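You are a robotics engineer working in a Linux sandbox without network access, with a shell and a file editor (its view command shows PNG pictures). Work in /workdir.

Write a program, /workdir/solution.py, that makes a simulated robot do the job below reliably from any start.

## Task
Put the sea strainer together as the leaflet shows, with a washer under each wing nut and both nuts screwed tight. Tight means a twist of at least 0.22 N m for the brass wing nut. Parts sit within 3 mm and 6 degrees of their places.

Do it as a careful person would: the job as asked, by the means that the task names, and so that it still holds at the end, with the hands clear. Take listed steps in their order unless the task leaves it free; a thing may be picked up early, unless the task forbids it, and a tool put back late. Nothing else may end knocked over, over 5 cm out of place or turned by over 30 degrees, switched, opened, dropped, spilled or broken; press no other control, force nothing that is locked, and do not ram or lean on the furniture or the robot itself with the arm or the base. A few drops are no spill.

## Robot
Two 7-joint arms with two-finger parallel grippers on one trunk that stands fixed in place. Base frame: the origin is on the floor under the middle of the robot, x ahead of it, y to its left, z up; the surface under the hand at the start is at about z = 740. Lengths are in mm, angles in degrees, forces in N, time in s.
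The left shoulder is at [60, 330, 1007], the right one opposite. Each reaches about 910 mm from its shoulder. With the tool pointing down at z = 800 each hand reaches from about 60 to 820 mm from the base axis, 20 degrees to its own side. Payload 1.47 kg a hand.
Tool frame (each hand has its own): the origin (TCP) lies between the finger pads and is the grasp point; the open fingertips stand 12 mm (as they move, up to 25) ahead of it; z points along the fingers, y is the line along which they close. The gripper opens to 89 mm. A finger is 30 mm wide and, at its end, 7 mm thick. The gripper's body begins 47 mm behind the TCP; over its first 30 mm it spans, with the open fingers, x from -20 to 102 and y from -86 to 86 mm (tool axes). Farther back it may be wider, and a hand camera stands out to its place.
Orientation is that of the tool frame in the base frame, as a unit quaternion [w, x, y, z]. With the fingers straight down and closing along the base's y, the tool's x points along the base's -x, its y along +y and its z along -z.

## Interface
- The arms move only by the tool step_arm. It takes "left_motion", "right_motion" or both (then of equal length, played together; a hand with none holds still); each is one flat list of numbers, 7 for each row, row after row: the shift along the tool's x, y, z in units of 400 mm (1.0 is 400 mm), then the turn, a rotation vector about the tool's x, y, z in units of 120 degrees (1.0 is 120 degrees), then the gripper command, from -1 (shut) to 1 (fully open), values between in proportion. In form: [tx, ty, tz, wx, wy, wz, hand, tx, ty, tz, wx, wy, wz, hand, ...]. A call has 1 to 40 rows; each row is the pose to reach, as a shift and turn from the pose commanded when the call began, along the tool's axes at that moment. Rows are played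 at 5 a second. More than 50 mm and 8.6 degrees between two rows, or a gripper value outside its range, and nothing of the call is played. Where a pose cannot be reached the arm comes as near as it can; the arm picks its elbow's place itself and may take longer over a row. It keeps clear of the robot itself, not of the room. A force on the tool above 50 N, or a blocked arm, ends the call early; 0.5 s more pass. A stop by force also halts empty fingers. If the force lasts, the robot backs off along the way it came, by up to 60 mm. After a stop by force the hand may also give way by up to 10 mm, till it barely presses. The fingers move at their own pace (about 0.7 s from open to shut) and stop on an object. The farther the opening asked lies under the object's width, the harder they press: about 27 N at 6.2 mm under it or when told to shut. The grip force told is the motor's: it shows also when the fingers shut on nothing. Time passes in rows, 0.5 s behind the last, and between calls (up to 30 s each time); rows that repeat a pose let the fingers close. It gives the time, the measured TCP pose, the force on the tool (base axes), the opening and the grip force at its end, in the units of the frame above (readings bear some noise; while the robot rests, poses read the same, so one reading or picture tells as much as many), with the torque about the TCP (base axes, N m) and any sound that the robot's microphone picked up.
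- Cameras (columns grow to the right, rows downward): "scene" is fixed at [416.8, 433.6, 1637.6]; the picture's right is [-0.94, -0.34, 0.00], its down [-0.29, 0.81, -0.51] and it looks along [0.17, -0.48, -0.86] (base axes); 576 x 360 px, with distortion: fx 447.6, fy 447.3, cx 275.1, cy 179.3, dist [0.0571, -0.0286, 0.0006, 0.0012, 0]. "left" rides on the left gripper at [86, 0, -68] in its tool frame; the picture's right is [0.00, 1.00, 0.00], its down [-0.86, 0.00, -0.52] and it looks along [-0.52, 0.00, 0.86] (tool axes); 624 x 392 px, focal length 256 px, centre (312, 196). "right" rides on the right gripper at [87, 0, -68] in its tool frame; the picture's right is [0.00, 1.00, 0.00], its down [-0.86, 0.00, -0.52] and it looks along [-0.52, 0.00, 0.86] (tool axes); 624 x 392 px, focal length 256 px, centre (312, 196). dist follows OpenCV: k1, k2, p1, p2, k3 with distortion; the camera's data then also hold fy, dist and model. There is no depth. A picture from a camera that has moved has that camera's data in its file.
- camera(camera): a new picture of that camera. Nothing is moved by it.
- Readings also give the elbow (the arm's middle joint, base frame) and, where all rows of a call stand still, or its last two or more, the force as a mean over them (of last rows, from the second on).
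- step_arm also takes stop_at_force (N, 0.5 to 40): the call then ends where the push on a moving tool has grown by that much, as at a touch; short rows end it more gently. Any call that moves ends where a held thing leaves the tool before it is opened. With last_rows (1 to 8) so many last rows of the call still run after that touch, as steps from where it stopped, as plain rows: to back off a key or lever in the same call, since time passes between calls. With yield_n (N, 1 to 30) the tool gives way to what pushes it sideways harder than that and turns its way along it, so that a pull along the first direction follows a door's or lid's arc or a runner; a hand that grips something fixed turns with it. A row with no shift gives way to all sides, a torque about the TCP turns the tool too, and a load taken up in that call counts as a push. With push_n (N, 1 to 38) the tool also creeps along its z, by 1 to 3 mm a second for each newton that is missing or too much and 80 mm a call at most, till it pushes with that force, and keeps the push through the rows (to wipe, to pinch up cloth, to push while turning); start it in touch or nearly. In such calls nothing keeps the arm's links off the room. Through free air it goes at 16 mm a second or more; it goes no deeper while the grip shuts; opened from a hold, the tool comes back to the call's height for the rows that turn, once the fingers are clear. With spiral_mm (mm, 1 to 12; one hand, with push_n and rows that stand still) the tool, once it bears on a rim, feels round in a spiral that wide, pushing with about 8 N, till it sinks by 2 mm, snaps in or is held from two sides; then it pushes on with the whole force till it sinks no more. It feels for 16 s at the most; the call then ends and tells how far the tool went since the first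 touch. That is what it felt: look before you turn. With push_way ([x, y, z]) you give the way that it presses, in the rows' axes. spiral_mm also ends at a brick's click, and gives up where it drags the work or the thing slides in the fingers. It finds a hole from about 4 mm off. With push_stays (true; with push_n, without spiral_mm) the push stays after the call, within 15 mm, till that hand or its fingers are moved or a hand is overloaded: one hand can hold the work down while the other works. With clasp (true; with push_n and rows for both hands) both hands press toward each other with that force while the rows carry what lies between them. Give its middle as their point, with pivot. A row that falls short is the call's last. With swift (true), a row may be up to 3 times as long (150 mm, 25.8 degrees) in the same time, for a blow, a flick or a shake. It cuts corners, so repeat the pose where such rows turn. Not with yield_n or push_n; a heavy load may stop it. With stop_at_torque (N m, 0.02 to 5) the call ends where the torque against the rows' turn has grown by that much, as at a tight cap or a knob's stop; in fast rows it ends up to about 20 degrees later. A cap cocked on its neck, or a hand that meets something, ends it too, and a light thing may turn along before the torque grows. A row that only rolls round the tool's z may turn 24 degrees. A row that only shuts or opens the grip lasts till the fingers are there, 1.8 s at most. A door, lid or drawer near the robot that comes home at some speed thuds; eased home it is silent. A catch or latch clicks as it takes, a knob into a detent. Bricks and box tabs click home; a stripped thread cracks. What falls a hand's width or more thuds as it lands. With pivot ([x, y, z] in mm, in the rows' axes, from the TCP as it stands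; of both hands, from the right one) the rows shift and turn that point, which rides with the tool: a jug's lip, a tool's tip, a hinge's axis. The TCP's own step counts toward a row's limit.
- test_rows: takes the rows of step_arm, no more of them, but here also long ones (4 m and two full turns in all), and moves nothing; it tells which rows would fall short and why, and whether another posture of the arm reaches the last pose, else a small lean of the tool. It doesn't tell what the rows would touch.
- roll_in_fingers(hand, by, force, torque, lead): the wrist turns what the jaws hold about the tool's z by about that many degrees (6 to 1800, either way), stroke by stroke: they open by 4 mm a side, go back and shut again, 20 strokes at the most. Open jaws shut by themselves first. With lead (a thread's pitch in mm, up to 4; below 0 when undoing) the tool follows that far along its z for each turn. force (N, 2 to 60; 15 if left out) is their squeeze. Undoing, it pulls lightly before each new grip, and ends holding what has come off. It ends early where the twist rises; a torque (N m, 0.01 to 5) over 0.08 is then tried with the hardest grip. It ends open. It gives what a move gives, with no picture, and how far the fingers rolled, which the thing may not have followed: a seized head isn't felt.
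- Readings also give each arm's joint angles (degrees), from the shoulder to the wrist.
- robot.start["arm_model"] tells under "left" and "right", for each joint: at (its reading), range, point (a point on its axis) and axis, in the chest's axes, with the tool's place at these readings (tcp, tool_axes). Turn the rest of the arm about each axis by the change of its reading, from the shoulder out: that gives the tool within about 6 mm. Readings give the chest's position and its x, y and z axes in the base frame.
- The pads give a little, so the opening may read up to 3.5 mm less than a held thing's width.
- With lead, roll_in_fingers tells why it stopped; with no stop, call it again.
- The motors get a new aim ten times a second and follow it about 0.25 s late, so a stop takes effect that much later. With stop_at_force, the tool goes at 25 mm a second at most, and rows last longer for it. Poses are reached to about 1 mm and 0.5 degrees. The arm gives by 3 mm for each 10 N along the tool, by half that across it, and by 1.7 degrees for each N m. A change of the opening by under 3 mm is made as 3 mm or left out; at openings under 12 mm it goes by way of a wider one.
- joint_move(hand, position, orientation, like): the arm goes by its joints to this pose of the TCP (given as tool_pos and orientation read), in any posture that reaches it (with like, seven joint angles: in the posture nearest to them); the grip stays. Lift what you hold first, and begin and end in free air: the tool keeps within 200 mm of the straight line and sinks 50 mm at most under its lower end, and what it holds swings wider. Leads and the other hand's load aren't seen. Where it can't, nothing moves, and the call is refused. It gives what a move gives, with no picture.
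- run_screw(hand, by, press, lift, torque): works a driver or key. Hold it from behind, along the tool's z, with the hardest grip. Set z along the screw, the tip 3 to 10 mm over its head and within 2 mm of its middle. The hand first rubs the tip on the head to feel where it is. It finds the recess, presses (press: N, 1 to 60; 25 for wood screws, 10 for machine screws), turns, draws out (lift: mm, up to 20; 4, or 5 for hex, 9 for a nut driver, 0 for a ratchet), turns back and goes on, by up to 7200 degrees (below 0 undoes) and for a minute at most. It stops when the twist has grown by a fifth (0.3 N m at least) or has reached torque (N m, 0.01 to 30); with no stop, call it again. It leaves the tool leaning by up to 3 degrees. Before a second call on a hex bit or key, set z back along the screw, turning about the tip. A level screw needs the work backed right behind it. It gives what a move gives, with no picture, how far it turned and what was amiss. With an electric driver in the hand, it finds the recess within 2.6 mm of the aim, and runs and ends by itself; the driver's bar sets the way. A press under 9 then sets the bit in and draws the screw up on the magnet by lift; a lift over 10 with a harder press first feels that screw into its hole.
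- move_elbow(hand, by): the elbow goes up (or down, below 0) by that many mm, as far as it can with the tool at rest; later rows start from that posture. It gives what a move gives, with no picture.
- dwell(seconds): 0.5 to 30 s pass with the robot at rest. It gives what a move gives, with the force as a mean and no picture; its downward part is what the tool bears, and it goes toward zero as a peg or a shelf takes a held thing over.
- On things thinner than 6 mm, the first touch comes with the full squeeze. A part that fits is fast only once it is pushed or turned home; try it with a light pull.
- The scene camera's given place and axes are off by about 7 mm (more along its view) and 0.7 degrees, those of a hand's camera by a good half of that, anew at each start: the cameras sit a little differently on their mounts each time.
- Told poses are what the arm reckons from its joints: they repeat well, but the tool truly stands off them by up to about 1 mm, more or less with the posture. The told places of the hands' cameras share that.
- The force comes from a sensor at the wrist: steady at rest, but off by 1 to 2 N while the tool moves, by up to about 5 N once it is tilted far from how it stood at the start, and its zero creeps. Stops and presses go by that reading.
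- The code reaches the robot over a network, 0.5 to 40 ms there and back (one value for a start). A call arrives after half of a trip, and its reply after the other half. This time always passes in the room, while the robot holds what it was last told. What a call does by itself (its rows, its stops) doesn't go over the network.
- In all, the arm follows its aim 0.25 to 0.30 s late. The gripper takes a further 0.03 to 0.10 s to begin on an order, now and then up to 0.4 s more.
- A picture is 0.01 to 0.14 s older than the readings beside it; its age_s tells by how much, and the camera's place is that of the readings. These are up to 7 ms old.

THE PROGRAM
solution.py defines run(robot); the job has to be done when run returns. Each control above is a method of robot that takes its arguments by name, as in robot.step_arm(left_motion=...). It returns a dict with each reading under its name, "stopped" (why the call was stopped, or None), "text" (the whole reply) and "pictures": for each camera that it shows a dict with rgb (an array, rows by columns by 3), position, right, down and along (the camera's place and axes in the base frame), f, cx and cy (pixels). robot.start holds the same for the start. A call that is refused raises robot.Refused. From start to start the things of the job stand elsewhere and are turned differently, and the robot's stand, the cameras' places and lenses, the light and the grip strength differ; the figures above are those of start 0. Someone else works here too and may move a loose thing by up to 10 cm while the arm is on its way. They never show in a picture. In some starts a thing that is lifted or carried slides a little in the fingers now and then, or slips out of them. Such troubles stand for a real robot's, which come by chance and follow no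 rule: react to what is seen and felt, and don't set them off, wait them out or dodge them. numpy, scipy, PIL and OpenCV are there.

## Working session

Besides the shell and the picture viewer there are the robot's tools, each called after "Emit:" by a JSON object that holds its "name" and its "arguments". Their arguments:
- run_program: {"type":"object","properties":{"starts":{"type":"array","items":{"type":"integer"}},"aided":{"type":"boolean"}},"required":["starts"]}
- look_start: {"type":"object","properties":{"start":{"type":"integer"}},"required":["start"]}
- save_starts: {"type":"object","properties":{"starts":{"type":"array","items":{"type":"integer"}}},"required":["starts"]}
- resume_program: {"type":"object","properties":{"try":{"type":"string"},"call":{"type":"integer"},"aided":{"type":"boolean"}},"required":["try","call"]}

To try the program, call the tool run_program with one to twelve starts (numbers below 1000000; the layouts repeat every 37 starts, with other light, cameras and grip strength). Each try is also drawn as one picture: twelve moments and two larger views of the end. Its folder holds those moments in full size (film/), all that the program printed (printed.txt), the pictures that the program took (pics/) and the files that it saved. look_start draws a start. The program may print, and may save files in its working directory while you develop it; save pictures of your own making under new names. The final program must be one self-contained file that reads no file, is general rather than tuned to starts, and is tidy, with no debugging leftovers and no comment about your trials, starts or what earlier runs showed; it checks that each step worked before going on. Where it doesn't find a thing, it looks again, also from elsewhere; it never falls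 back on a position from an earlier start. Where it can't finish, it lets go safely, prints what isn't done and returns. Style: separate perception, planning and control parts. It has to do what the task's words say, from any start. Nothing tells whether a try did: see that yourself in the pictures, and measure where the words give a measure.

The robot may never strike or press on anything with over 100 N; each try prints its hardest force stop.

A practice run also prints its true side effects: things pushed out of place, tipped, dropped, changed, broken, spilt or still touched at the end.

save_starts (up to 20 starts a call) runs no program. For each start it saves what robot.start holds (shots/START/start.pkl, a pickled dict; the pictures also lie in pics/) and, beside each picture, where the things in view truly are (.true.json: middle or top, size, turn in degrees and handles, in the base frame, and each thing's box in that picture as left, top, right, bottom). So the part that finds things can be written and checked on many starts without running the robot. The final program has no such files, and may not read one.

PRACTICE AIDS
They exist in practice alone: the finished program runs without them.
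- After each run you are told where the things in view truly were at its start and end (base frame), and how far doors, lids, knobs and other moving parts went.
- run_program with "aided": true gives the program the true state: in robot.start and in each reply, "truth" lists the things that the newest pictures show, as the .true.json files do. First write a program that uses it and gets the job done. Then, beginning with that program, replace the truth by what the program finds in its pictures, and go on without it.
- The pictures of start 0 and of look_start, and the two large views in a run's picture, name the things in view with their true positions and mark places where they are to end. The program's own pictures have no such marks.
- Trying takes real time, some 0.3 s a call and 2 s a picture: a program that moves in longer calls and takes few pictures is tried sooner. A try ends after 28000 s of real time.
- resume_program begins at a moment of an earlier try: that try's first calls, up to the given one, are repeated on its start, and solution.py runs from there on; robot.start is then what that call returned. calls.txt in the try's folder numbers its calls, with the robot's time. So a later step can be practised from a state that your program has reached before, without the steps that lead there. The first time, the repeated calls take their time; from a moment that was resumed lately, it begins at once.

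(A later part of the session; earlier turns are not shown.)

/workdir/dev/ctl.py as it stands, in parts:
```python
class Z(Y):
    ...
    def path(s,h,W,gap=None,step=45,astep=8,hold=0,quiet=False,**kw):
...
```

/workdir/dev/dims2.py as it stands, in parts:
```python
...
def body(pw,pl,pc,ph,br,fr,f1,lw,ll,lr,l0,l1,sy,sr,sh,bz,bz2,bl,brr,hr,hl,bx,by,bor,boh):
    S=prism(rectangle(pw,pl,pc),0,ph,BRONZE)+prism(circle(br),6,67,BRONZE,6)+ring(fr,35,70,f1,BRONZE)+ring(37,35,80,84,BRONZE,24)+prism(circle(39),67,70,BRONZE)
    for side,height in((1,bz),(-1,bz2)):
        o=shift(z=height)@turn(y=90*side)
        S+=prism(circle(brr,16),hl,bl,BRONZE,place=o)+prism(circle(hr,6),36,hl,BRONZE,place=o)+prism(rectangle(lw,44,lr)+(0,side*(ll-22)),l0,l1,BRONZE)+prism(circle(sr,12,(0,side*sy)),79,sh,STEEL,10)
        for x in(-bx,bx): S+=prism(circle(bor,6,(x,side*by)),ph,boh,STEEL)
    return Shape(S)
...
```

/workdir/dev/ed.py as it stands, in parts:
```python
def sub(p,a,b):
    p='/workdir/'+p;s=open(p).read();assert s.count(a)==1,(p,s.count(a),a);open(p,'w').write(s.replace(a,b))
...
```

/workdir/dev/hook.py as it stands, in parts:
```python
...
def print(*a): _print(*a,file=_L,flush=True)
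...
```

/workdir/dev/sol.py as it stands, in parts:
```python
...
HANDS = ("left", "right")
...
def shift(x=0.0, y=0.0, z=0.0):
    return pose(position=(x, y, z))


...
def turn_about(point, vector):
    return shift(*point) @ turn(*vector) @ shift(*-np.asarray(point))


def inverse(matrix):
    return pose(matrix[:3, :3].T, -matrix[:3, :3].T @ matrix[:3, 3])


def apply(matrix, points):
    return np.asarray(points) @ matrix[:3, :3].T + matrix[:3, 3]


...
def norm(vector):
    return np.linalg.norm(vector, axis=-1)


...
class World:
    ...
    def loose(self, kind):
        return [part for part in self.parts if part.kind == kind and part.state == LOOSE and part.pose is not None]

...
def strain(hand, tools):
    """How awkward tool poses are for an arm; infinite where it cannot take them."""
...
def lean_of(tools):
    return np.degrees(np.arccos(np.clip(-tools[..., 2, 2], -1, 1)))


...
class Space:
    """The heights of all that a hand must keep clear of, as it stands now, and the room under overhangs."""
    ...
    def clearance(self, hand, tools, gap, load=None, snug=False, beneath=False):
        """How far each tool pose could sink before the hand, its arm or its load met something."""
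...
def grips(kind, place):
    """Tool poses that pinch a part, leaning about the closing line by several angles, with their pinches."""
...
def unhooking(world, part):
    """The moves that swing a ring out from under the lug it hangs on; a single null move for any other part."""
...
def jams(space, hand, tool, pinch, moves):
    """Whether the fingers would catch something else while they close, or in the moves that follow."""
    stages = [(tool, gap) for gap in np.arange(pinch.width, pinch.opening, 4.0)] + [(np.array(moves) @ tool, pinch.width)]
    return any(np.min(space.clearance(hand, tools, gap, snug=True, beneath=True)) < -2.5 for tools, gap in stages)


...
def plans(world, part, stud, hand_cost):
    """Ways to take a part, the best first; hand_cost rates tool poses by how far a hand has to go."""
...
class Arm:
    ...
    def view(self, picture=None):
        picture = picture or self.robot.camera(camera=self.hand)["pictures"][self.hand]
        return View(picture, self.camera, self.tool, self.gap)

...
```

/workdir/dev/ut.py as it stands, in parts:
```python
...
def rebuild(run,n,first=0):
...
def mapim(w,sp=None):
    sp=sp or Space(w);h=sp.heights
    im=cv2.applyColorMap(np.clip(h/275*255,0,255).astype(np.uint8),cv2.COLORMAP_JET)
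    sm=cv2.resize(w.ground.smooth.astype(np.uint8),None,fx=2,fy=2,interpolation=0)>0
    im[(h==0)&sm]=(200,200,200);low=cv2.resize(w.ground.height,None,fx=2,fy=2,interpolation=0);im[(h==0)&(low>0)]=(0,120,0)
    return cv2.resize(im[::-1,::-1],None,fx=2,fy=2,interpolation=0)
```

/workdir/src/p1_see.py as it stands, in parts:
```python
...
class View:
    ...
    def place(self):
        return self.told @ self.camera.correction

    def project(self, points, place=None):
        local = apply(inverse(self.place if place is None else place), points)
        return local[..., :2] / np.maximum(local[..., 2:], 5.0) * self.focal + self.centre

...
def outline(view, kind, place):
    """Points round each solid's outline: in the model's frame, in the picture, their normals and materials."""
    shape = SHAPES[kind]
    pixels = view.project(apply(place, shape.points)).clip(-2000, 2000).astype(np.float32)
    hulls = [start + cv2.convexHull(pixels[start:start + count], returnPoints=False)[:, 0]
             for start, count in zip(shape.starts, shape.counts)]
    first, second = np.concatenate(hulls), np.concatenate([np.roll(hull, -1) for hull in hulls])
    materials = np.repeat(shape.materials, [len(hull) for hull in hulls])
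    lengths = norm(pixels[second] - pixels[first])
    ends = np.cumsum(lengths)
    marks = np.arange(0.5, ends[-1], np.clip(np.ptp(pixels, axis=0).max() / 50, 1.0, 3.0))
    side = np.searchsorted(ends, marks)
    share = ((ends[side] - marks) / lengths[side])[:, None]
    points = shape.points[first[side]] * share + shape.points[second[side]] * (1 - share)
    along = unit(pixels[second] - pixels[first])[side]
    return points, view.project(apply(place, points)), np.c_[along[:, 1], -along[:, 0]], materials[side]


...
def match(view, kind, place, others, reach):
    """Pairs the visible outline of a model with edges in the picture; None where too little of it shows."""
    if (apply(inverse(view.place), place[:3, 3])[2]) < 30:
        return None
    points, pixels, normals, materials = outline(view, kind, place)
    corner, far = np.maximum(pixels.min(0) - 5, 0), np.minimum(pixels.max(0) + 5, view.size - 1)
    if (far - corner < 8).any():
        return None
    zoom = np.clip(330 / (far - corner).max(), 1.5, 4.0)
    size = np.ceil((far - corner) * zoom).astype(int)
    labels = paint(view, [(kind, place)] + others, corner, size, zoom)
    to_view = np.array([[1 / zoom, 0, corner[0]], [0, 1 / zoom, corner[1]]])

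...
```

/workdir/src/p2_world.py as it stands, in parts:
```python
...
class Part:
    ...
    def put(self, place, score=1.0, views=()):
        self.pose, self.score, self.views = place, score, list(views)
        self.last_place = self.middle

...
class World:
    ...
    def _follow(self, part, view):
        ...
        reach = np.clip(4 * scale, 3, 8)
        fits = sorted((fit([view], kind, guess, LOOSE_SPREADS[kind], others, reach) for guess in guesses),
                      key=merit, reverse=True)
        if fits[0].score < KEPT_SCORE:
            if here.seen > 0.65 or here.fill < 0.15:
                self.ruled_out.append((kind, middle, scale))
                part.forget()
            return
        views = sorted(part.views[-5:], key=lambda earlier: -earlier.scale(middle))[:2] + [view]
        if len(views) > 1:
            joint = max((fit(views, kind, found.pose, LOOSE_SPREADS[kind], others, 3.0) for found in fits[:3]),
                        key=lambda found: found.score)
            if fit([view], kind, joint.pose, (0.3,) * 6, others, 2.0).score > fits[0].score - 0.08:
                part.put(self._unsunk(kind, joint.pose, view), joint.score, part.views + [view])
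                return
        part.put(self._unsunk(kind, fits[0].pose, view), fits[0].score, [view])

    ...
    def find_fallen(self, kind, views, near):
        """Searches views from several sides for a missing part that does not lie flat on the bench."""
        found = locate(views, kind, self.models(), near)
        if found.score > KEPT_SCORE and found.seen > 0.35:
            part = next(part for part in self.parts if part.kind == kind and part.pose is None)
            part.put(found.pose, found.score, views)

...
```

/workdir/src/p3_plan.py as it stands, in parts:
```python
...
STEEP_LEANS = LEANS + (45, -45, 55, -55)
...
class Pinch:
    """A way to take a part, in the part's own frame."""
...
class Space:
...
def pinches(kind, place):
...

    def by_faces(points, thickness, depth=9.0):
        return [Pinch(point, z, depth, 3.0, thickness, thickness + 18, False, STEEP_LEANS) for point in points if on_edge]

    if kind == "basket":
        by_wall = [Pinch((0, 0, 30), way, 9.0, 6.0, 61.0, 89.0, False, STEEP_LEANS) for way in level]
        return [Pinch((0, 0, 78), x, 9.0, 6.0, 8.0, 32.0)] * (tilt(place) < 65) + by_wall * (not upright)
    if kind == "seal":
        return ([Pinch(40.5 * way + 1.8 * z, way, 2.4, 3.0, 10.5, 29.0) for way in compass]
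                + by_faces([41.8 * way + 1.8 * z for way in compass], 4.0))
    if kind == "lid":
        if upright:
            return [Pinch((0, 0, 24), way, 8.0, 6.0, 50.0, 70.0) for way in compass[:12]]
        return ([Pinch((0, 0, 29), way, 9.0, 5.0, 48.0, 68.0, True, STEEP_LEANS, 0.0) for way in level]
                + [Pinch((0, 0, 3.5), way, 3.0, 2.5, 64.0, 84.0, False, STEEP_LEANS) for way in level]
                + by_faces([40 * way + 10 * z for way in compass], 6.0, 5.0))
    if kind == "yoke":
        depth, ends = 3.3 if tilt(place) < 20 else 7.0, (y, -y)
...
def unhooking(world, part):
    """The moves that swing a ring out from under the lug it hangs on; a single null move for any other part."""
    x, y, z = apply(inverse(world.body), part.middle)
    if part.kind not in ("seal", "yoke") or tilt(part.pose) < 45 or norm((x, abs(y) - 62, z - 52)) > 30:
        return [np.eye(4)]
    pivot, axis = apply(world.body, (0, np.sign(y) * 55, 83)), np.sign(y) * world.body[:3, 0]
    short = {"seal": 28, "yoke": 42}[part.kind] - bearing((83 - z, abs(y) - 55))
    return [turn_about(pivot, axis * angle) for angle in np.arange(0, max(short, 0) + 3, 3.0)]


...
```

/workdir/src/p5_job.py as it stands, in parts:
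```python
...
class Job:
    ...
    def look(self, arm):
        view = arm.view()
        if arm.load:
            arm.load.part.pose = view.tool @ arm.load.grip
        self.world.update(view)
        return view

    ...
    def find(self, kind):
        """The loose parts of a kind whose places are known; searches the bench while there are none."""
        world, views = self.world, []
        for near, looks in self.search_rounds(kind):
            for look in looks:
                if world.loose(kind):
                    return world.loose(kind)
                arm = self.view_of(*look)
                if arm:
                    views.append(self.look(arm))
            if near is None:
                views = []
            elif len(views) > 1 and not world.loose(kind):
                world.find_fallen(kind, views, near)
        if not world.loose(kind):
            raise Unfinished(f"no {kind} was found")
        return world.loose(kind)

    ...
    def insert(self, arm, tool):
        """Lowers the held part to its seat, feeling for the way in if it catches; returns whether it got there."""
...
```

View /workdir/v/m.png

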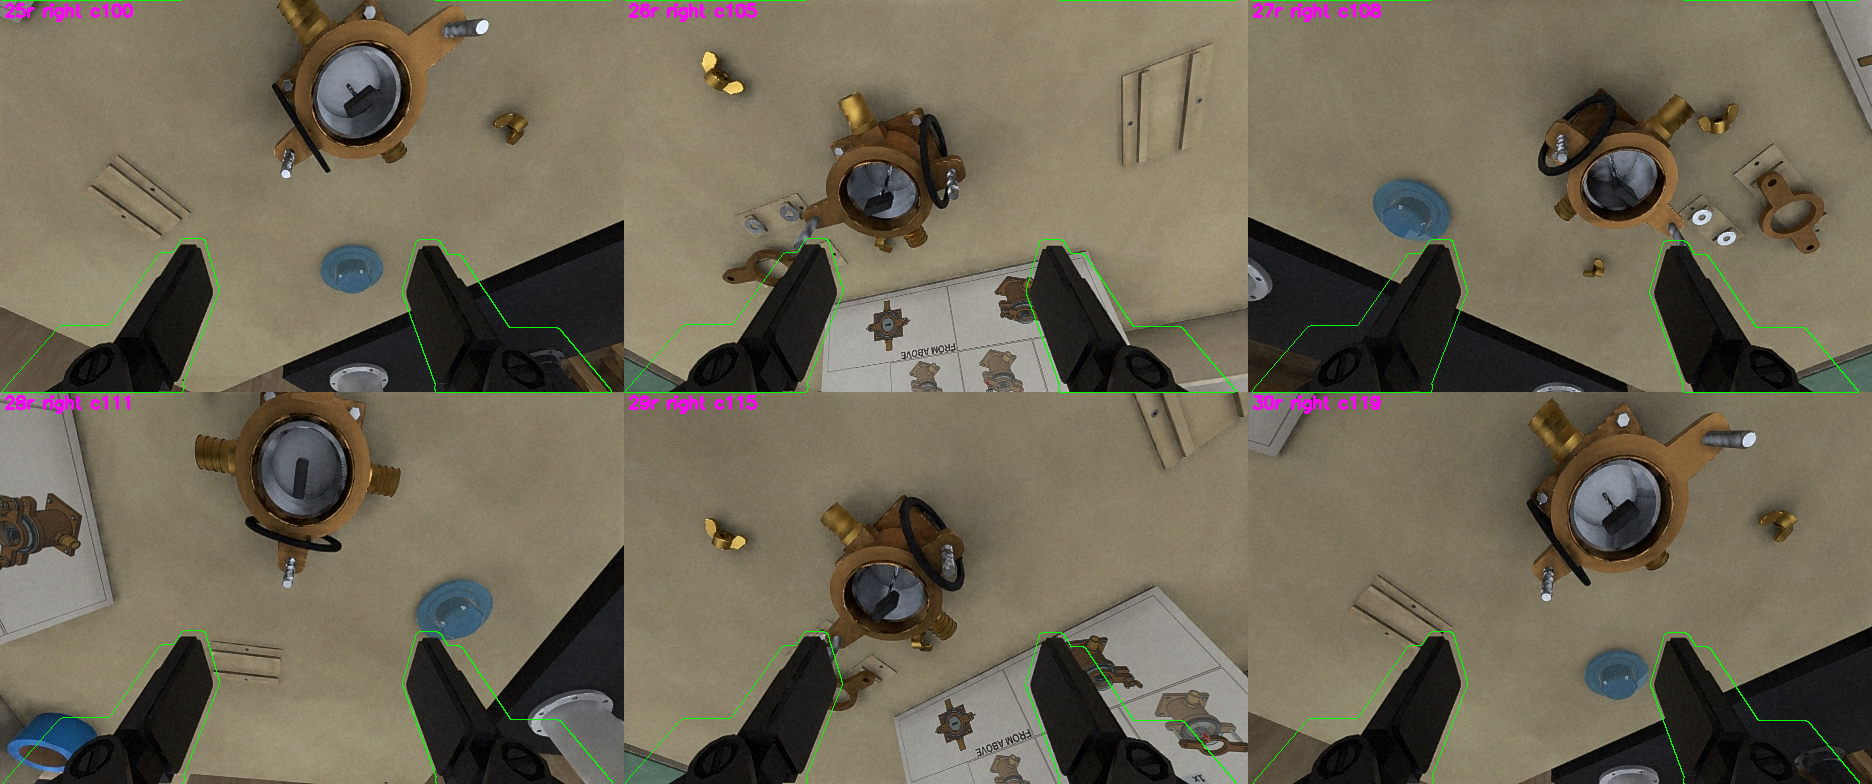

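```bash
cd /workdir/dev; cat > t9.py <<'E'
from ut import *
import collections
run,n,kind=sys.argv[1],int(sys.argv[2]),sys.argv[3]
w=rebuild(run,n)
parts=w.loose(kind); part=min(parts,key=lambda p:norm(p.middle-w.body[:3,3])) if len(sys.argv)<5 else parts[int(sys.argv[4])]
print(inverse(w.body)@part.pose, apply(inverse(w.body),part.middle))
sp=Space(w,part);t=time.time()
op=list(grips(kind,part.pose));print(len(op),time.time()-t)
mv=unhooking(w,part);print('moves',len(mv))
C=collections.Counter();best=[]
for tool,p in op:
  for h in HANDS:
    if not np.isfinite(strain(h,tool)): C['strain']+=1;continue
    if not np.isfinite(strain(h,shift(z=45)@mv[-1]@tool)): C['strain2']+=1;continue
    o=min(p.opening,p.width+9)
    c=sp.clearance(h,tool,o,snug=True)
    j=[float(np.min(sp.clearance(h,m@tool,p.width,snug=True,beneath=True))) for m in mv]
    best.append((c,h,apply(inverse(w.body),tool[:3,3]),float(lean_of(tool)),p.width,min(j),np.array(p.point)))
    C['entry' if c<-2.5 else 'jam' if jams(sp,h,tool,replace(p,opening=o),mv) else 'ok']+=1
print(C)
for b in sorted(best,key=lambda b:-b[0])[:25]: print(b)
print(len(plans(w,part,None,lambda h,t:0)))
cv2.imwrite('../v/m.png',mapim(w,sp))
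E
python t9.py 036_start151 28 seal
```

```text
[[-1.   0.2  0.1  0.6]
 [ 0.1 -0.2  1.  53.4]
 [ 0.2  1.   0.2 44.7]
 [ 0.   0.   0.   1. ]] [ 0.8 55.2 45. ]
418 0.880274772644043
moves 11
Counter({'strain': 416, 'entry': 229, 'strain2': 191})
(np.float64(-10.908426226013944), 'right', array([-37.8,  53.7,  82.5]), 26.620165339346965, 4.0, -30.824963753706697, array([40.4, 10.8,  1.8]))
(np.float64(-12.22601702363977), 'right', array([22. , 43.4, 98.2]), 18.52159177130089, 4.0, -21.990733798167184, array([-10.8,  40.4,   1.8]))
(np.float64(-12.22601702363977), 'left', array([22. , 43.4, 98.2]), 18.52159177130089, 4.0, -21.990733798167184, array([-10.8,  40.4,   1.8]))
(np.float64(-12.22601702363977), 'right', array([22. , 43.4, 98.2]), 18.52159177130089, 4.0, -21.990733798167184, array([-10.8,  40.4,   1.8]))
(np.float64(-12.270114744822877), 'left', array([-23.3,  49.5,  96.1]), 12.361495743155634, 4.0, -13.179023938208388, array([29.6, 29.6,  1.8]))
(np.float64(-12.270114744822877), 'right', array([-23.3,  49.5,  96.1]), 12.361495743155634, 4.0, -13.179023938208388, array([29.6, 29.6,  1.8]))
(np.float64(-13.47155470117275), 'right', array([-24.5,  49.5,  97.1]), 18.52159177130089, 4.0, -24.91583257808668, array([29.6, 29.6,  1.8]))
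(np.float64(-14.232302194423823), 'left', array([-28.8,  51. ,  91.2]), 26.620165339346965, 4.0, -12.20103047692919, array([36.2, 20.9,  1.8]))
(np.float64(-14.256894455718339), 'left', array([19.5, 44. , 96.9]), 9.454590598537061, 4.0, -20.59397663315326, array([-10.8,  40.4,   1.8]))
(np.float64(-14.256894455718339), 'right', array([19.5, 44. , 96.9]), 9.454590598537061, 4.0, -20.59397663315326, array([-10.8,  40.4,   1.8]))
(np.float64(-14.327853162790348), 'right', array([20.9, 43.4, 99.2]), 26.620165339346965, 4.0, -22.82526622289572, array([-10.8,  40.4,   1.8]))
(np.float64(-14.327853162790348), 'left', array([20.9, 43.4, 99.2]), 26.620165339346965, 4.0, -22.82526622289572, array([-10.8,  40.4,   1.8]))
(np.float64(-14.327853162790348), 'right', array([20.9, 43.4, 99.2]), 26.620165339346965, 4.0, -22.82526622289572, array([-10.8,  40.4,   1.8]))
(np.float64(-14.338920883073001), 'left', array([-42.6,  56.1,  71.5]), 18.52159177130089, 4.0, -25.269095430234756, array([41.8,  0. ,  1.8]))
(np.float64(-14.338920883073001), 'left', array([-42.6,  56.1,  71.5]), 18.52159177130089, 4.0, -25.269095430234756, array([41.8,  0. ,  1.8]))
(np.float64(-14.338920883073001), 'right', array([-42.6,  56.1,  71.5]), 18.52159177130089, 4.0, -25.269095430234756, array([41.8,  0. ,  1.8]))
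(np.float64(-15.372576642659851), 'right', array([-31.7,  51.4,  91.2]), 26.620165339346965, 4.0, -23.885560543040242, array([36.2, 20.9,  1.8]))
(np.float64(-15.570548016948464), 'left', array([-32.8,  51.7,  90.3]), 18.52159177130089, 4.0, -12.962624162020461, array([36.2, 20.9,  1.8]))
(np.float64(-15.570548016948464), 'left', array([-32.8,  51.7,  90.3]), 18.52159177130089, 4.0, -12.962624162020461, array([36.2, 20.9,  1.8]))
(np.float64(-15.570548016948464), 'right', array([-32.8,  51.7,  90.3]), 18.52159177130089, 4.0, -12.962624162020461, array([36.2, 20.9,  1.8]))
(np.float64(-15.642034277215203), 'left', array([-38.9,  54. ,  81.6]), 18.52159177130089, 4.0, -18.41110847558673, array([40.4, 10.8,  1.8]))
(np.float64(-15.642034277215203), 'left', array([-38.9,  54. ,  81.6]), 18.52159177130089, 4.0, -18.41110847558673, array([40.4, 10.8,  1.8]))
(np.float64(-15.642034277215203), 'right', array([-38.9,  54. ,  81.6]), 18.52159177130089, 4.0, -18.41110847558673, array([40.4, 10.8,  1.8]))
(np.float64(-15.692872956321025), 'right', array([-23.4,  49.2,  98. ]), 26.620165339346965, 4.0, -27.625960922922104, array([29.6, 29.6,  1.8]))
(np.float64(-15.731770366331261), 'left', array([20.8, 43.8, 97.2]), 12.361495743155634, 4.0, -21.69028714855574, array([-10.8,  40.4,   1.8]))
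0
```

```bash
cd /workdir/runs; ls -la --time-style=full-iso 036_start142 | grep -v 'w[0-9]*.pkl'; ls -la --time-style=full-iso 036_start142/w0{00,10,20,30,40,50,60,66}.pkl; cat 036_start142/printed.txt; tail -3 036_start142/calls.txt; grep '==' 036_start142/log.txt 036_start152/log.txt 036_start146/log.txt 036_start150/log.txt 036_start151/log.txt 036_start161/log.txt| cut -c1-150; nproc; free -g
```

```text
total 52264
drwxr-xr-x  4 agent agent    4096 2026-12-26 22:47:02.236493123 +0000 .
drwxr-xr-x 79 agent agent    4096 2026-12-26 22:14:14.520410128 +0000 ..
-rw-r--r--  1 agent agent    4990 1970-01-01 00:00:00.000000000 +0000 calls.txt
drwxr-xr-x  2 agent agent    4096 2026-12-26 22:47:02.208493122 +0000 film
-rw-r--r--  1 agent agent 1476194 1970-01-01 00:00:00.000000000 +0000 film.png
-rw-r--r--  1 agent agent   14212 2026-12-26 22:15:02.100406878 +0000 ground.npz
-rw-r--r--  1 agent agent   14496 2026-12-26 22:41:04.224478022 +0000 joints.txt
-rw-r--r--  1 agent agent    3622 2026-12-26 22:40:40.864477037 +0000 log.txt
drwxr-xr-x  2 agent agent    4096 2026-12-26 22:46:49.940492604 +0000 pics
-rw-r--r--  1 agent agent       0 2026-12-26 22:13:51.654189401 +0000 printed.txt
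-rw-r--r--  1 agent agent  117451 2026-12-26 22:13:51.351301234 +0000 solution.py
-rw-r--r-- 1 agent agent 734852 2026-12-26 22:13:52.133844214 +0000 036_start142/w000.pkl
-rw-r--r-- 1 agent agent 738545 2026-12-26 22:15:13.836779853 +0000 036_start142/w010.pkl
-rw-r--r-- 1 agent agent 738052 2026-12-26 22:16:08.052934661 +0000 036_start142/w020.pkl
-rw-r--r-- 1 agent agent 738065 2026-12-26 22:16:56.812238876 +0000 036_start142/w030.pkl
-rw-r--r-- 1 agent agent 738223 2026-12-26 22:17:46.864727807 +0000 036_start142/w040.pkl
-rw-r--r-- 1 agent agent 737894 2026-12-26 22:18:27.293432413 +0000 036_start142/w050.pkl
-rw-r--r-- 1 agent agent 737894 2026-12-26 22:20:54.176426985 +0000 036_start142/w060.pkl
-rw-r--r-- 1 agent agent 738223 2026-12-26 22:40:43.770350346 +0000 036_start142/w066.pkl
247 413.0 s test_rows
248 418.4 s step_arm
249 421.3 s camera
036_start142/log.txt:[32] == install ('basket',) clock 37.8 real 70 cpu 17
036_start152/log.txt:[31] == install ('basket',) clock 38.0 real 53 cpu 17
036_start152/log.txt:[229] == install ('seal',) clock 260.8 real 267 cpu 74
036_start146/log.txt:[31] == install ('basket',) clock 36.1 real 69 cpu 16
036_start146/log.txt:[179] == install ('seal',) clock 250.5 real 228 cpu 42
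036_start146/log.txt:[232] == install ('lid',) clock 310.8 real 273 cpu 49
036_start146/log.txt:[498] == install ('yoke',) clock 865.3 real 2452 cpu 364
036_start146/log.txt:[833] == install ('washer', 1) clock 1332.9 real 2801 cpu 401
036_start146/log.txt:[977] == install ('washer', -1) clock 1541.0 real 2948 cpu 415
036_start146/log.txt:[1401] == end clock 2224.1 real 3355 cpu 462
036_start150/log.txt:[31] == install ('basket',) clock 37.1 real 72 cpu 17
036_start150/log.txt:[196] == install ('seal',) clock 256.9 real 243 cpu 51
036_start150/log.txt:[764] == install ('lid',) clock 1418.4 real 2785 cpu 475
036_start150/log.txt:[833] == install ('yoke',) clock 1522.5 real 2861 cpu 487
036_start150/log.txt:[889] == install ('washer', 1) clock 1600.3 real 2915 cpu 492
036_start150/log.txt:[926] == install ('washer', -1) clock 1646.1 real 2947 cpu 495
036_start150/log.txt:[1012] == install ('nut', 1) clock 1769.5 real 3034 cpu 505
036_start150/log.txt:[1092] == end clock 1896.0 real 3112 cpu 511
036_start151/log.txt:[32] == install ('basket',) clock 37.8 real 78 cpu 18
036_start151/log.txt:[81] == install ('seal',) clock 107.7 real 134 cpu 27
036_start151/log.txt:[485] == end clock 918.6 real 2454 cpu 356
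036_start161/log.txt:[32] == install ('basket',) clock 36.7 real 52 cpu 15
036_start161/log.txt:[191] == install ('seal',) clock 249.6 real 243 cpu 53
036_start161/log.txt:[255] == install ('lid',) clock 321.3 real 304 cpu 58
036_start161/log.txt:[340] == install ('yoke',) clock 492.7 real 2025 cpu 256
036_start161/log.txt:[427] == install ('washer', 1) clock 661.1 real 2281 cpu 284
036_start161/log.txt:[536] == install ('washer', -1) clock 821.6 real 2395 cpu 294
036_start161/log.txt:[646] == install ('nut', 1) clock 970.9 real 2517 cpu 302
036_start161/log.txt:[752] == end clock 1133.7 real 2630 cpu 313
2
               total        used        free      shared  buff/cache   available
Mem:               3           0           2           0           0           3
Swap:              0           0           0
```

```bash
cd /workdir; sed -n 1,114p src/p1_see.py; sed -n 215,460p src/p1_see.py
```

```text
# ======================================================================================
# Perception: pictures, and models fitted to them
# ======================================================================================

BENCH = ((250.0, 1050.0), (-650.0, 650.0))
HIDDEN = 255

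Match = namedtuple("Match", "points pixels normals weights seen support fill ground")
Fit = namedtuple("Fit", "pose score seen ground", defaults=(0.0, 0.0, 0.0))


def on_bench(points):
    (near, far), (right, left) = BENCH
    return (points[..., 0] > near) & (points[..., 0] < far) & (points[..., 1] > right) & (points[..., 1] < left)


def grow(mask, radius):
    disc = cv2.getStructuringElement(cv2.MORPH_ELLIPSE, (2 * radius + 1,) * 2)
    return cv2.dilate(mask.view(np.uint8) if mask.dtype == bool else mask, disc).astype(mask.dtype)


def sample(image, pixels):
    return cv2.remap(image, pixels.astype(np.float32), None, cv2.INTER_LINEAR, borderMode=cv2.BORDER_REPLICATE)


def look_up(image, pixels, outside):
    column, row = np.round(pixels[..., 0]).astype(int), np.round(pixels[..., 1]).astype(int)
    inside = (column >= 0) & (column < image.shape[1]) & (row >= 0) & (row < image.shape[0])
    return np.where(inside, image[row * inside, column * inside], outside)


def fill_hull(image, pixels, value):
    corners = np.round(np.clip(pixels, -1e4, 1e4) * 16).astype(np.int32)
    cv2.fillConvexPoly(image, cv2.convexHull(corners), value, shift=4)


class Camera:
    """What is learnt about a hand's camera: how it truly sits, and how it sees the bench top."""

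    def __init__(self):
        self.correction = np.eye(4)
        self.calibrated = False
        self.table_colour = None


class View:
    """One picture, with a map for each material of how much each pixel looks like it."""

    def __init__(self, picture, camera, tool, gap):
        self.camera, self.tool = camera, tool
        self.rgb = picture["rgb"].astype(np.float32)
        self.size = np.array(self.rgb.shape[1::-1])
        self.focal, self.centre = picture["f"], np.array([picture["cx"], picture["cy"]]) - 0.5
        axes = Rotation.from_matrix(np.array([picture["right"], picture["down"], picture["along"]]).T)
        self.told = pose(axes.as_matrix(), picture["position"])
        self.fingers = self._finger_mask(gap)
        self._classify()

    @property
    def place(self):
        return self.told @ self.camera.correction

    def project(self, points, place=None):
        local = apply(inverse(self.place if place is None else place), points)
        return local[..., :2] / np.maximum(local[..., 2:], 5.0) * self.focal + self.centre

    def scale(self, point):
        """Pixels to a millimetre at a point."""
        return self.focal / max(apply(inverse(self.place), point)[2], 5.0)

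    def meet_level(self, pixels, height):
        """Where the rays through pixels come down to a height."""
        place = self.place
        rays = (pixels - self.centre) / self.focal @ place[:3, :2].T + place[:3, 2]
        return place[:3, 3] + rays * ((height - place[2, 3]) / np.minimum(rays[..., 2], -1e-3))[..., None]

    def _finger_mask(self, gap):
        mask = np.zeros(self.rgb.shape[:2], np.uint8)
        for ranges in finger_boxes(gap) + PALM_BOXES[:1]:
            fill_hull(mask, self.project(apply(self.tool, list(itertools.product(*ranges)))), 1)
        return grow(mask > 0, 3 if self.camera.calibrated else 11)

    def _classify(self):
        red, green, blue = cv2.split(np.log(cv2.GaussianBlur(self.rgb, (0, 0), 0.8) + 8))
        colour = cv2.merge([red - green, blue - green, green])
        colour -= self._table_colours(colour)
        warmth = 0.45 * colour[..., 0] - 0.89 * colour[..., 1]
        blueness = -colour[..., 0] - 0.45 * colour[..., 1]
        darkness = -colour[..., 2]
        warm = ramp(warmth, 0.06, 0.2)
        blue = ramp(blueness, 0.04, 0.14) * ramp(-warmth, 0.05, 0.15) * (1 - ramp(blueness, 0.5, 0.65))
        steel = ramp(-warmth, 0.025, 0.1) * (1 - ramp(blueness, 0.1, 0.2))
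        brass = warm * ramp(blueness / np.maximum(warmth, 0.1), -0.19, -0.07)
        self.likeness = {BRONZE: warm, BRASS: brass, BLUE: blue, STEEL: steel,
                         BLACK: ramp(darkness, 0.3, 0.8) * (1 - warm),
                         MESH: np.maximum(ramp(darkness, 0.2, 0.45) * (1 - warm) * (1 - blue), steel)}
        self.table = (np.hypot(warmth, blueness) < 0.08) & (darkness < 0.8)
        self.pale = (warmth < -0.08) & (darkness < 0.9)

    def _table_colours(self, colour):
        """The colour that the bare bench top would have at each pixel."""
        coarse = colour[2::4, 2::4]
        pixels = np.dstack(np.meshgrid(np.arange(2, self.size[0], 4), np.arange(2, self.size[1], 4)))
        usable = on_bench(self.meet_level(pixels, TABLE_Z)) & ~self.fingers[2::4, 2::4] & (coarse[..., 2] > 3.8)
        tint = self.camera.table_colour
        if tint is None:
            counts = np.histogram2d(*coarse[usable][:, :2].T, 50, [(-0.5, 0.5)] * 2)[0]
            counts = cv2.GaussianBlur(counts, (0, 0), 0.8)
            peaks = np.argwhere((counts == grow(counts, 2)) & (counts > 0.3 * counts.max())) * 0.02 - 0.49
            tint = max(peaks, key=lambda peak: peak[0] - 2 * peak[1])
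        for radius in (0.1, 0.06, 0.05):
            near = usable & (norm(coarse[..., :2] - tint) < radius)
    offsets, strength = find_edges(view, pixels, normals, materials[clear], reach)
    weights = ramp(strength, 4, 25)
    tolerance = 0.7 + 0.45 * view.scale(place[:3, 3])
    support = np.mean(ramp(strength, 4, 12) * np.exp(-0.5 * (offsets / tolerance) ** 2))
    return Match(points, pixels + normals * offsets[:, None], normals, weights, min(seen, 1.0), support, fill,
                 around.mean() if len(around) else 1.0)


def misses(view, found, place, camera_place=None):
    return ((view.project(apply(place, found.points), camera_place) - found.pixels) * found.normals).sum(1)


def robust_step(residuals, values, spreads, weights, width):
    """One linearised step of a robust least-squares fit whose values are expected near zero."""
    base = residuals(values)
    slopes = np.array([(residuals(values + 0.01 * axis) - base) / 0.01 for axis in np.eye(len(values))]).T
    prior, change = 2.0 / np.asarray(spreads, float) ** 2, np.zeros(len(values))
    for _ in range(5):
        left = base + slopes @ change
        trust = weights / (1 + (left / width) ** 2)
        change -= np.linalg.solve(slopes.T @ (slopes * trust[:, None]) + np.diag(prior),
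                                  slopes.T @ (trust * left) + prior * (values + change))
    return values + change


def score_of(found):
    return found.support * ramp(found.fill, 0.15, 0.6)


def merit(found):
    return found.score * found.seen ** 0.25


def fit(views, kind, guess, spreads, others, reach=5.0, axes=np.eye(4)):
    """Fits a model's pose to views; spreads tell how far it may shift and turn along the given axes."""
    frame = pose(axes[:3, :3], apply(guess, SHAPES[kind].middle))
    local = inverse(frame) @ guess

    def placed(values):
        return frame @ shift(*values[:3]) @ turn(*values[3:]) @ local

    values = np.zeros(6)
    for width in np.geomspace(max(reach, 2.0), 2.0, 2 + int(np.sqrt(3 * reach))):
        pairs = [(view, match(view, kind, placed(values), others, width)) for view in views]
        pairs = [(view, found) for view, found in pairs if found]
        if not pairs:
            return Fit(guess)
        values = robust_step(lambda trial: np.concatenate([misses(view, found, placed(trial)) for view, found in pairs]),
                             values, spreads, np.concatenate([found.weights for _, found in pairs]), width / 2.5)
    finals = [found for found in (match(view, kind, placed(values), others, 2.5) for view in views) if found]
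    if not finals:
        return Fit(guess)
    seen = [found.seen for found in finals]
    score = np.average([score_of(found) for found in finals], weights=seen)
    return Fit(placed(values), score, max(seen), max(found.ground for found in finals))


def calibrate(views, body, others):
    """Finds how a camera truly sits on its hand, from views of the body; returns the body's pose."""
    camera = views[0].camera
    body = pose(body[:3, :3], (*body[:2, 3], TABLE_Z))

    def placed(values):
        return shift(*values[6:9]) @ body @ turn(z=values[9]), shift(*values[:3]) @ turn(*values[3:6])

    starts = [fit([view], "body", body, (8, 8, 4, 1, 1, 3), others, 12.0) for view in views]
    pairs = [(view, match(view, "body", start.pose, others, 2.0)) for view, start in zip(views, starts)]
    values = np.zeros(10)
    for width in (6.0, 3.0, 2.0, 2.0):
        pairs = [(view, found) for view, found in pairs if found and found.support > 0.3]
        if len(pairs) < 2:
            return None

        def residuals(trial):
            place, correction = placed(trial)
            return np.concatenate([misses(view, found, place, view.told @ correction) for view, found in pairs])

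        values = robust_step(residuals, values, (1.5, 1.5, 1.5, 0.2, 0.2, 0.2, 10, 10, 0.15, 5),
                             np.concatenate([found.weights for _, found in pairs]), width / 2.5)
        place, camera.correction = placed(values)
        pairs = [(view, match(view, "body", place, others, 3.0)) for view, _ in pairs]
    camera.calibrated = True
    return place


def leaflet_rim(inset):
    """Points that far inside the leaflet's foot and sides, in the frame of its foot's middle."""
    half = LEAFLET_WIDTH / 2 - inset
    points = [(inset, y, 0) for y in np.linspace(-185, 185, 8)] + [(x, y, 0) for x in (40, 90, 140) for y in (half, -half)]
    return apply(shift(z=LEAFLET_THICKNESS) @ turn(y=-LEAFLET_SLOPE), points)


def find_leaflet(views):
    """The pose of the leaflet's foot, x pointing behind it; None if the views do not show it well."""
    votes = [np.where(view.fingers, 0, view.pale.astype(int) - view.table) for view in views]

    def agreement(spots, yaw, inset):
        inside, outside = (spots[:, None] + apply(turn(z=yaw), leaflet_rim(side * inset)) for side in (1, -1))
        return np.array([look_up(vote, view.project(inside), 0) - look_up(vote, view.project(outside), 0)
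                         for view, vote in zip(views, votes)])

    spot, yaw = np.array([600.0, 0.0, TABLE_Z]), 0.0
    for step, count, swivel in ((24.0, 17, 10.5), (10.0, 4, 3.0), (4.0, 4, 1.0)):
        offsets = np.arange(-count, count + 1)
        spots = spot + step * np.array(list(itertools.product(offsets, offsets, [0])))
        yaws = yaw + swivel * offsets
        totals = np.array([agreement(spots, turned, step).sum((0, 2)) for turned in yaws])
        best = np.unravel_index(totals.argmax(), totals.shape)
        yaw, spot = yaws[best[0]], spots[best[1]]
    pairs = agreement(spot[None], yaw, 8.0)
    return shift(*spot) @ turn(z=yaw) if (pairs == 2).sum() > 28 + 3 * (pairs < 0).sum() else None


def lying(kind, attitude):
    """The pose of a part at rest on the level z = 0 in an attitude, with its middle over the origin."""
    points = apply(attitude, SHAPES[kind].points)
    return shift(*-apply(attitude, SHAPES[kind].middle)[:2], -points[:, 2].min()) @ attitude


def resting_poses(kind, attitudes, period):
    return [turn(z=yaw) @ lying(kind, attitude) for attitude in attitudes for yaw in np.arange(0, period, 12.0)]


RESTING = {
    "body": resting_poses("body", [turn()], 360),
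    "yoke": resting_poses("yoke", [turn()], 180),
    "lid": resting_poses("lid", [turn(), turn(x=180)], 1) + resting_poses("lid", [turn(x=132)], 360),
    "basket": resting_poses("basket", [turn()], 180) + resting_poses("basket", [turn(x=87), turn(x=87) @ turn(z=90)], 360),
    "seal": resting_poses("seal", [turn()], 1),
    "nut": resting_poses("nut", [turn(x=tip) @ turn(z=roll) for tip, roll in
                                 ((90, 0), (90, 21), (90, -21), (121, 0))], 360)
    + resting_poses("nut", [turn()], 180),
    "washer": resting_poses("washer", [turn()], 1),
}
MAIN_MATERIAL = {"body": BRONZE, "yoke": BRONZE, "lid": BLUE, "basket": MESH, "seal": BLACK, "nut": BRASS,
                 "washer": STEEL}
LOOKALIKES = {BRONZE: (BRONZE, BRASS), STEEL: (STEEL, MESH), MESH: (MESH, STEEL, BLACK), BLACK: (BLACK, MESH)}
LOOSE_SPREADS = {"body": (10, 10, 2, 0.3, 0.3, 10), "yoke": (10, 10, 4, 4, 4, 10), "lid": (10, 10, 2, 2, 2, 0.01),
                 "basket": (10, 10, 1, 1, 1, 25), "seal": (10, 10, 4, 4, 4, 0.01), "nut": (6, 6, 1, 5, 5, 10),
                 "washer": (6, 6, 2, 1.5, 1.5, 0.01)}


def patches(view, kind, covered, height):
    """The places of patches of a part's colour and about its size that no known thing accounts for."""
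    radius = SHAPES[kind].radius
    mask = (view.likeness[MAIN_MATERIAL[kind]] > 0.5) & ~covered
    if kind == "basket":
        mask = (view.likeness[STEEL] > 0.8) & ~covered
    count, _, stats, _ = cv2.connectedComponentsWithStats(grow(mask, 1).view(np.uint8))
    for left, top, width, depth, area in stats[1:]:
        point = view.meet_level(np.array([left + width / 2, top + depth / 2]), height)
        span = 2 * radius * view.scale(point)
        if on_bench(point) and span > 11 and 0.35 * span < max(width, depth) < 2.2 * span and area > 0.05 * span ** 2:
            yield point


def accounted_for(view, models):
    return view.fingers | grow(paint(view, models) > 0, 2 if view.camera.calibrated else 5)


def best_resting_poses(view, kind, covered, point, level):
    """The resting poses near a point whose silhouettes cover the most of the part's colour."""
    shape = SHAPES[kind]
    zoom = 20 / (shape.radius * view.scale(point))
    corner = view.project(point) - 48 / zoom
    evidence = np.where(covered, 0, 2 * view.likeness[MAIN_MATERIAL[kind]] - 1).astype(np.float32)
    evidence = cv2.warpAffine(evidence, np.array([[zoom, 0, -corner[0] * zoom], [0, zoom, -corner[1] * zoom]]), (97, 97))
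    ranked = []
    for resting in RESTING[kind]:
        place = shift(*point[:2], level) @ resting
        stencil = paint(view, [(kind, place)], corner + 16 / zoom, (65, 65), zoom) > 0
        _, cover, _, at = cv2.minMaxLoc(cv2.matchTemplate(evidence, stencil.astype(np.float32), cv2.TM_CCORR))
        moved = view.meet_level(view.project(point) + (np.array(at) - 16) / zoom, point[2]) - point
        if cover > 0.1 * stencil.sum():
            ranked.append((cover, shift(*moved) @ place))
    ranked.sort(key=lambda entry: -entry[0])
    chosen = []
    for _, place in ranked:
        if all(norm(rotation_vector(inverse(place) @ other)) > 19 for other in chosen):
            chosen.append(place)
        if len(chosen) == {"nut": 5, "basket": 4}.get(kind, 2):
            break
    return chosen


def search(view, kind, others, wanted=lambda point: True):
    """All fits of a part that may be resting on the bench in this view, the best first."""
    covered = accounted_for(view, others)
    height = TABLE_Z + (55.0 if kind == "basket" else apply(RESTING[kind][0], SHAPES[kind].middle)[2])
    fits = []
    for point in filter(wanted, patches(view, kind, covered, height)):
        reach = np.clip(0.12 * SHAPES[kind].radius * view.scale(point), 3, 8)
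        tries = [fit([view], kind, guess, LOOSE_SPREADS[kind], others, reach)
                 for guess in best_resting_poses(view, kind, covered, point, TABLE_Z)]
        fits += sorted(tries, key=merit)[-1:]
    return sorted(fits, key=lambda found: -found.score)


def colour_votes(view, kind, others):
    """Above 0 where a pixel has a part's colour that no known thing accounts for, below 0 where it has another."""
    material, painted = MAIN_MATERIAL[kind], paint(view, others) % 8
    doubt = np.where(painted > 0, 0.3, 1.0)
    explained = grow(np.isin(painted, LOOKALIKES.get(material, material)), 2)
    return np.where(view.fingers | explained, 0, (1 + doubt) * view.likeness[material] - doubt)


def likely_poses(views, kind, others, near):
    """Poses of any attitude near a point that put a part where the views show its colour, the best first."""
    maps = [colour_votes(view, kind, others) for view in views]
    shape, chance = SHAPES[kind], np.random.default_rng(len(views))
    cloud = shape.cloud[:48] - shape.middle

    def votes(points):
        seen = sum(look_up(image, view.project(points), 0) for view, image in zip(views, maps))
        return np.where(points[..., 2] > TABLE_Z - 1, seen, -len(views))

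    def rating(attitudes, middles):
        return votes(cloud @ np.swapaxes(attitudes, -1, -2) + middles[..., None, :]).mean(-1)

    spots = (*near[:2], TABLE_Z) + chance.uniform((-130, -130, 0), (130, 130, 150), (300000, 3))
    spots = spots[np.argsort(-votes(spots))[(600 * chance.random(12000) ** 2).astype(int)]]
    attitudes = Rotation.from_quat(chance.normal(size=(len(spots), 4))).as_matrix()
    middles = spots - (attitudes @ chance.choice(cloud, len(spots))[..., None])[..., 0]
    for count, spread in zip((150, 80, 50, 30, 20, 12, 12, 12), np.geomspace(0.25, 0.03, 8)):
        best = np.argsort(-rating(attitudes, middles))[:count]
        steps = spread * chance.normal(size=(2, 50, count, 3)) * np.linspace(0, 1.3, 50)[:, None, None]
        attitudes = Rotation.from_rotvec(steps[0].reshape(-1, 3)).as_matrix().reshape(50, count, 3, 3) @ attitudes[best]
        middles = middles[best] + 0.5 * shape.radius * steps[1]
        climbed = rating(attitudes, middles).argmax(0), np.arange(count)
        attitudes, middles = attitudes[climbed], middles[climbed]
    ratings = rating(attitudes, middles)
    return [pose(attitudes[i], middles[i]) @ shift(*-shape.middle) for i in np.argsort(-ratings) if ratings[i] > 0.3]


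def face_up(kind, place):
    """The pose with its z axis upward, for a part that is the same on both faces."""
    flips = kind in ("seal", "yoke", "washer") and tilt(place) > 90
    return place @ turn_about(SHAPES[kind].middle, (0, 180, 0)) if flips else place


def locate(views, kind, others, near):
    """The best fit to views from several sides of a part that may lean or hang in any way near a point."""
    fits = [fit(views, kind, face_up(kind, guess), (4, 4, 4, 8, 8, 8), others, 5.0)
            for guess in likely_poses(views, kind, others, near)[:8]]
    return max(fits, key=merit, default=Fit(None))
```

```bash
cd /workdir; cat dev/ed.py; cat > /tmp/e.py <<'E'
import sys; sys.path.insert(0,'/workdir/dev')
from ed import *
sub('src/p1_see.py','''    marks = np.arange(0.5, ends[-1], np.clip(np.ptp(pixels, axis=0).max() / 50, 1.0, 3.0))
    side = np.searchsorted(ends, marks)
''','''    marks = np.arange(0.5, ends[-1] - 0.1, np.clip(np.ptp(pixels, axis=0).max() / 50, 1.0, 3.0))
    side = np.searchsorted(ends, marks)
''')
sub('src/p1_see.py','''    if (apply(inverse(view.place), place[:3, 3])[2]) < 30:
        return None
''','''    if apply(inverse(view.place), place[:3, 3])[2] < 30 or norm(view.project(place[:3, 3]) - view.centre) > 900:
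        return None
''')
sub('src/p2_world.py','''sorted(part.views[-5:], key=''','''sorted(part.views, key=''')
sub('src/p2_world.py','''joint.score, part.views + [view])''','''joint.score, views)''')
sub('src/p2_world.py','''part.put(found.pose, found.score, views)''','''part.put(found.pose, found.score, views[-4:])''')
sub('src/p5_job.py','''                if arm:
                    views.append(self.look(arm))
            if near is None:
                views = []
            elif len(views) > 1 and not world.loose(kind):''','''                if arm:
                    views = views[-7:] + [self.look(arm)] if near is not None else self.look(arm) and []
            if len(views) > 1 and not world.loose(kind):''')
sub('src/p5_job.py','''                    views = views[-7:] + [self.look(arm)] if near is not None else self.look(arm) and []
''','''                    view = self.look(arm)
                    views = [] if near is None else views[-7:] + [view]
''')
sub('src/p3_plan.py','''        return [Pinch(point, z, depth, 3.0, thickness, thickness + 18, False, STEEP_LEANS) for point in points if on_edge]
''','''        return [Pinch(point, z, depth, 0.3 * depth + 1, thickness, thickness + 18, False, STEEP_LEANS, depth, cost=18 - 2 * depth)
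                for point in points if on_edge]
''')
sub('src/p3_plan.py','''        return ([Pinch(40.5 * way + 1.8 * z, way, 2.4, 3.0, 10.5, 29.0) for way in compass]
                + by_faces([41.8 * way + 1.8 * z for way in compass], 4.0))''','''        band = [41.8 * way + 1.8 * z for way in compass]
        return ([Pinch(40.5 * way + 1.8 * z, way, 2.4, 3.0, 10.5, 29.0) for way in compass]
                + by_faces(band, 4.0) + by_faces(band, 4.0, 2.0))''')
sub('src/p3_plan.py','''    return [turn_about(pivot, axis * angle) for angle in np.arange(0, max(short, 0) + 3, 3.0)]''',
'''    return [np.eye(4)] + [shift(z=8) @ turn_about(pivot, axis * angle) for angle in np.arange(0, max(short, 0) + 3, 3.0)]''')
E
python /tmp/e.py; python build.py; cd dev; for a in "036_start151 28" "036_start150 61" "036_start152 63"; do python t9.py $a seal | grep -v '^ *\[' | sed -n '1,9p;$p'; done
```

```text
def sub(p,a,b):
    p='/workdir/'+p;s=open(p).read();assert s.count(a)==1,(p,s.count(a),a);open(p,'w').write(s.replace(a,b))
def between(p,a,b,new):
    p='/workdir/'+p;s=open(p).read();i=s.index(a);j=s.index(b,i) if b else len(s);open(p,'w').write(s[:i]+new+s[j:])
868 1.259765625
moves 12
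Counter({'strain': 876, 'entry': 467, 'strain2': 391, 'ok': 2})
(np.float64(29.00858988700486), 'left', array([-52.3,  58.7,  63.5]), 36.09660796716459, 4.0, 24.52592279916189, array([ 40.4, -10.8,   1.8]))
(np.float64(18.389274610520715), 'left', array([-50.4,  60.3,  52.9]), 36.09660796716459, 4.0, 19.44394466468418, array([ 36.2, -20.9,   1.8]))
(np.float64(-4.004190140448259), 'left', array([-33.4,  50.2,  99.8]), 36.09660796716459, 4.0, 0.41970029216986404, array([29.6, 29.6,  1.8]))
(np.float64(-4.045386305645934), 'right', array([-26.4,  48.9, 102.3]), 18.52159177130089, 4.0, -1.3301177323811544, array([29.6, 29.6,  1.8]))
(np.float64(-4.045386305645934), 'left', array([-26.4,  48.9, 102.3]), 18.52159177130089, 4.0, -1.3301177323811544, array([29.6, 29.6,  1.8]))
(np.float64(-4.045386305645934), 'right', array([-26.4,  48.9, 102.3]), 18.52159177130089, 4.0, -1.3301177323811544, array([29.6, 29.6,  1.8]))
2
864 1.2391769886016846
moves 10
Counter({'strain': 823, 'entry': 559, 'strain2': 345, 'ok': 1})
(np.float64(0.3680881468771986), 'right', array([43.4, 62.9, 72.4]), 18.733712436509848, 4.0, 0.09709752915591707, array([-20.9,  36.2,   1.8]))
(np.float64(-4.935471848907923), 'left', array([-20.2,  43.3, 104.7]), 18.733712436509848, 4.0, -3.7940263485776313, array([40.4, 10.8,  1.8]))
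(np.float64(-4.935471848907923), 'left', array([-20.2,  43.3, 104.7]), 18.733712436509848, 4.0, -3.7940263485776313, array([40.4, 10.8,  1.8]))
(np.float64(-4.935471848907923), 'right', array([-20.2,  43.3, 104.7]), 18.733712436509848, 4.0, -3.7940263485776313, array([40.4, 10.8,  1.8]))
(np.float64(-5.430158522616807), 'left', array([-17.1,  43.9, 105.1]), 12.683415937851139, 4.0, -2.1034251139985827, array([40.4, 10.8,  1.8]))
(np.float64(-5.430158522616807), 'left', array([-17.1,  43.9, 105.1]), 12.683415937851139, 4.0, -2.1034251139985827, array([40.4, 10.8,  1.8]))
1
870 1.2615151405334473
moves 12
Counter({'strain': 1181, 'strain2': 280, 'entry': 276, 'ok': 3})
(np.float64(22.940924914388916), 'left', array([-55.1,  52.4,  59.2]), 36.19228522245213, 4.0, 11.848976426144304, array([-40.4,  10.8,   1.8]))
(np.float64(19.376116158905802), 'left', array([-58.4,  52.9,  56.9]), 45.841049116964356, 4.0, 10.994777264334857, array([-40.4,  10.8,   1.8]))
(np.float64(8.947814258643916), 'left', array([-55.7,  54.6,  46.5]), 45.841049116964356, 4.0, 5.999759477131079, array([-36.2,  20.9,   1.8]))
(np.float64(-6.554074658901868), 'left', array([-25.4,  44.3, 103.8]), 26.75917422946644, 4.0, -2.958385753001835, array([-20.9, -36.2,   1.8]))
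(np.float64(-6.554074658901868), 'right', array([-25.4,  44.3, 103.8]), 26.75917422946644, 4.0, -2.958385753001835, array([-20.9, -36.2,   1.8]))
(np.float64(-6.765088201255594), 'right', array([-31.5,  45.2,  99.6]), 18.728941628760257, 4.0, -4.017106751871665, array([-29.6, -29.6,   1.8]))
3
```

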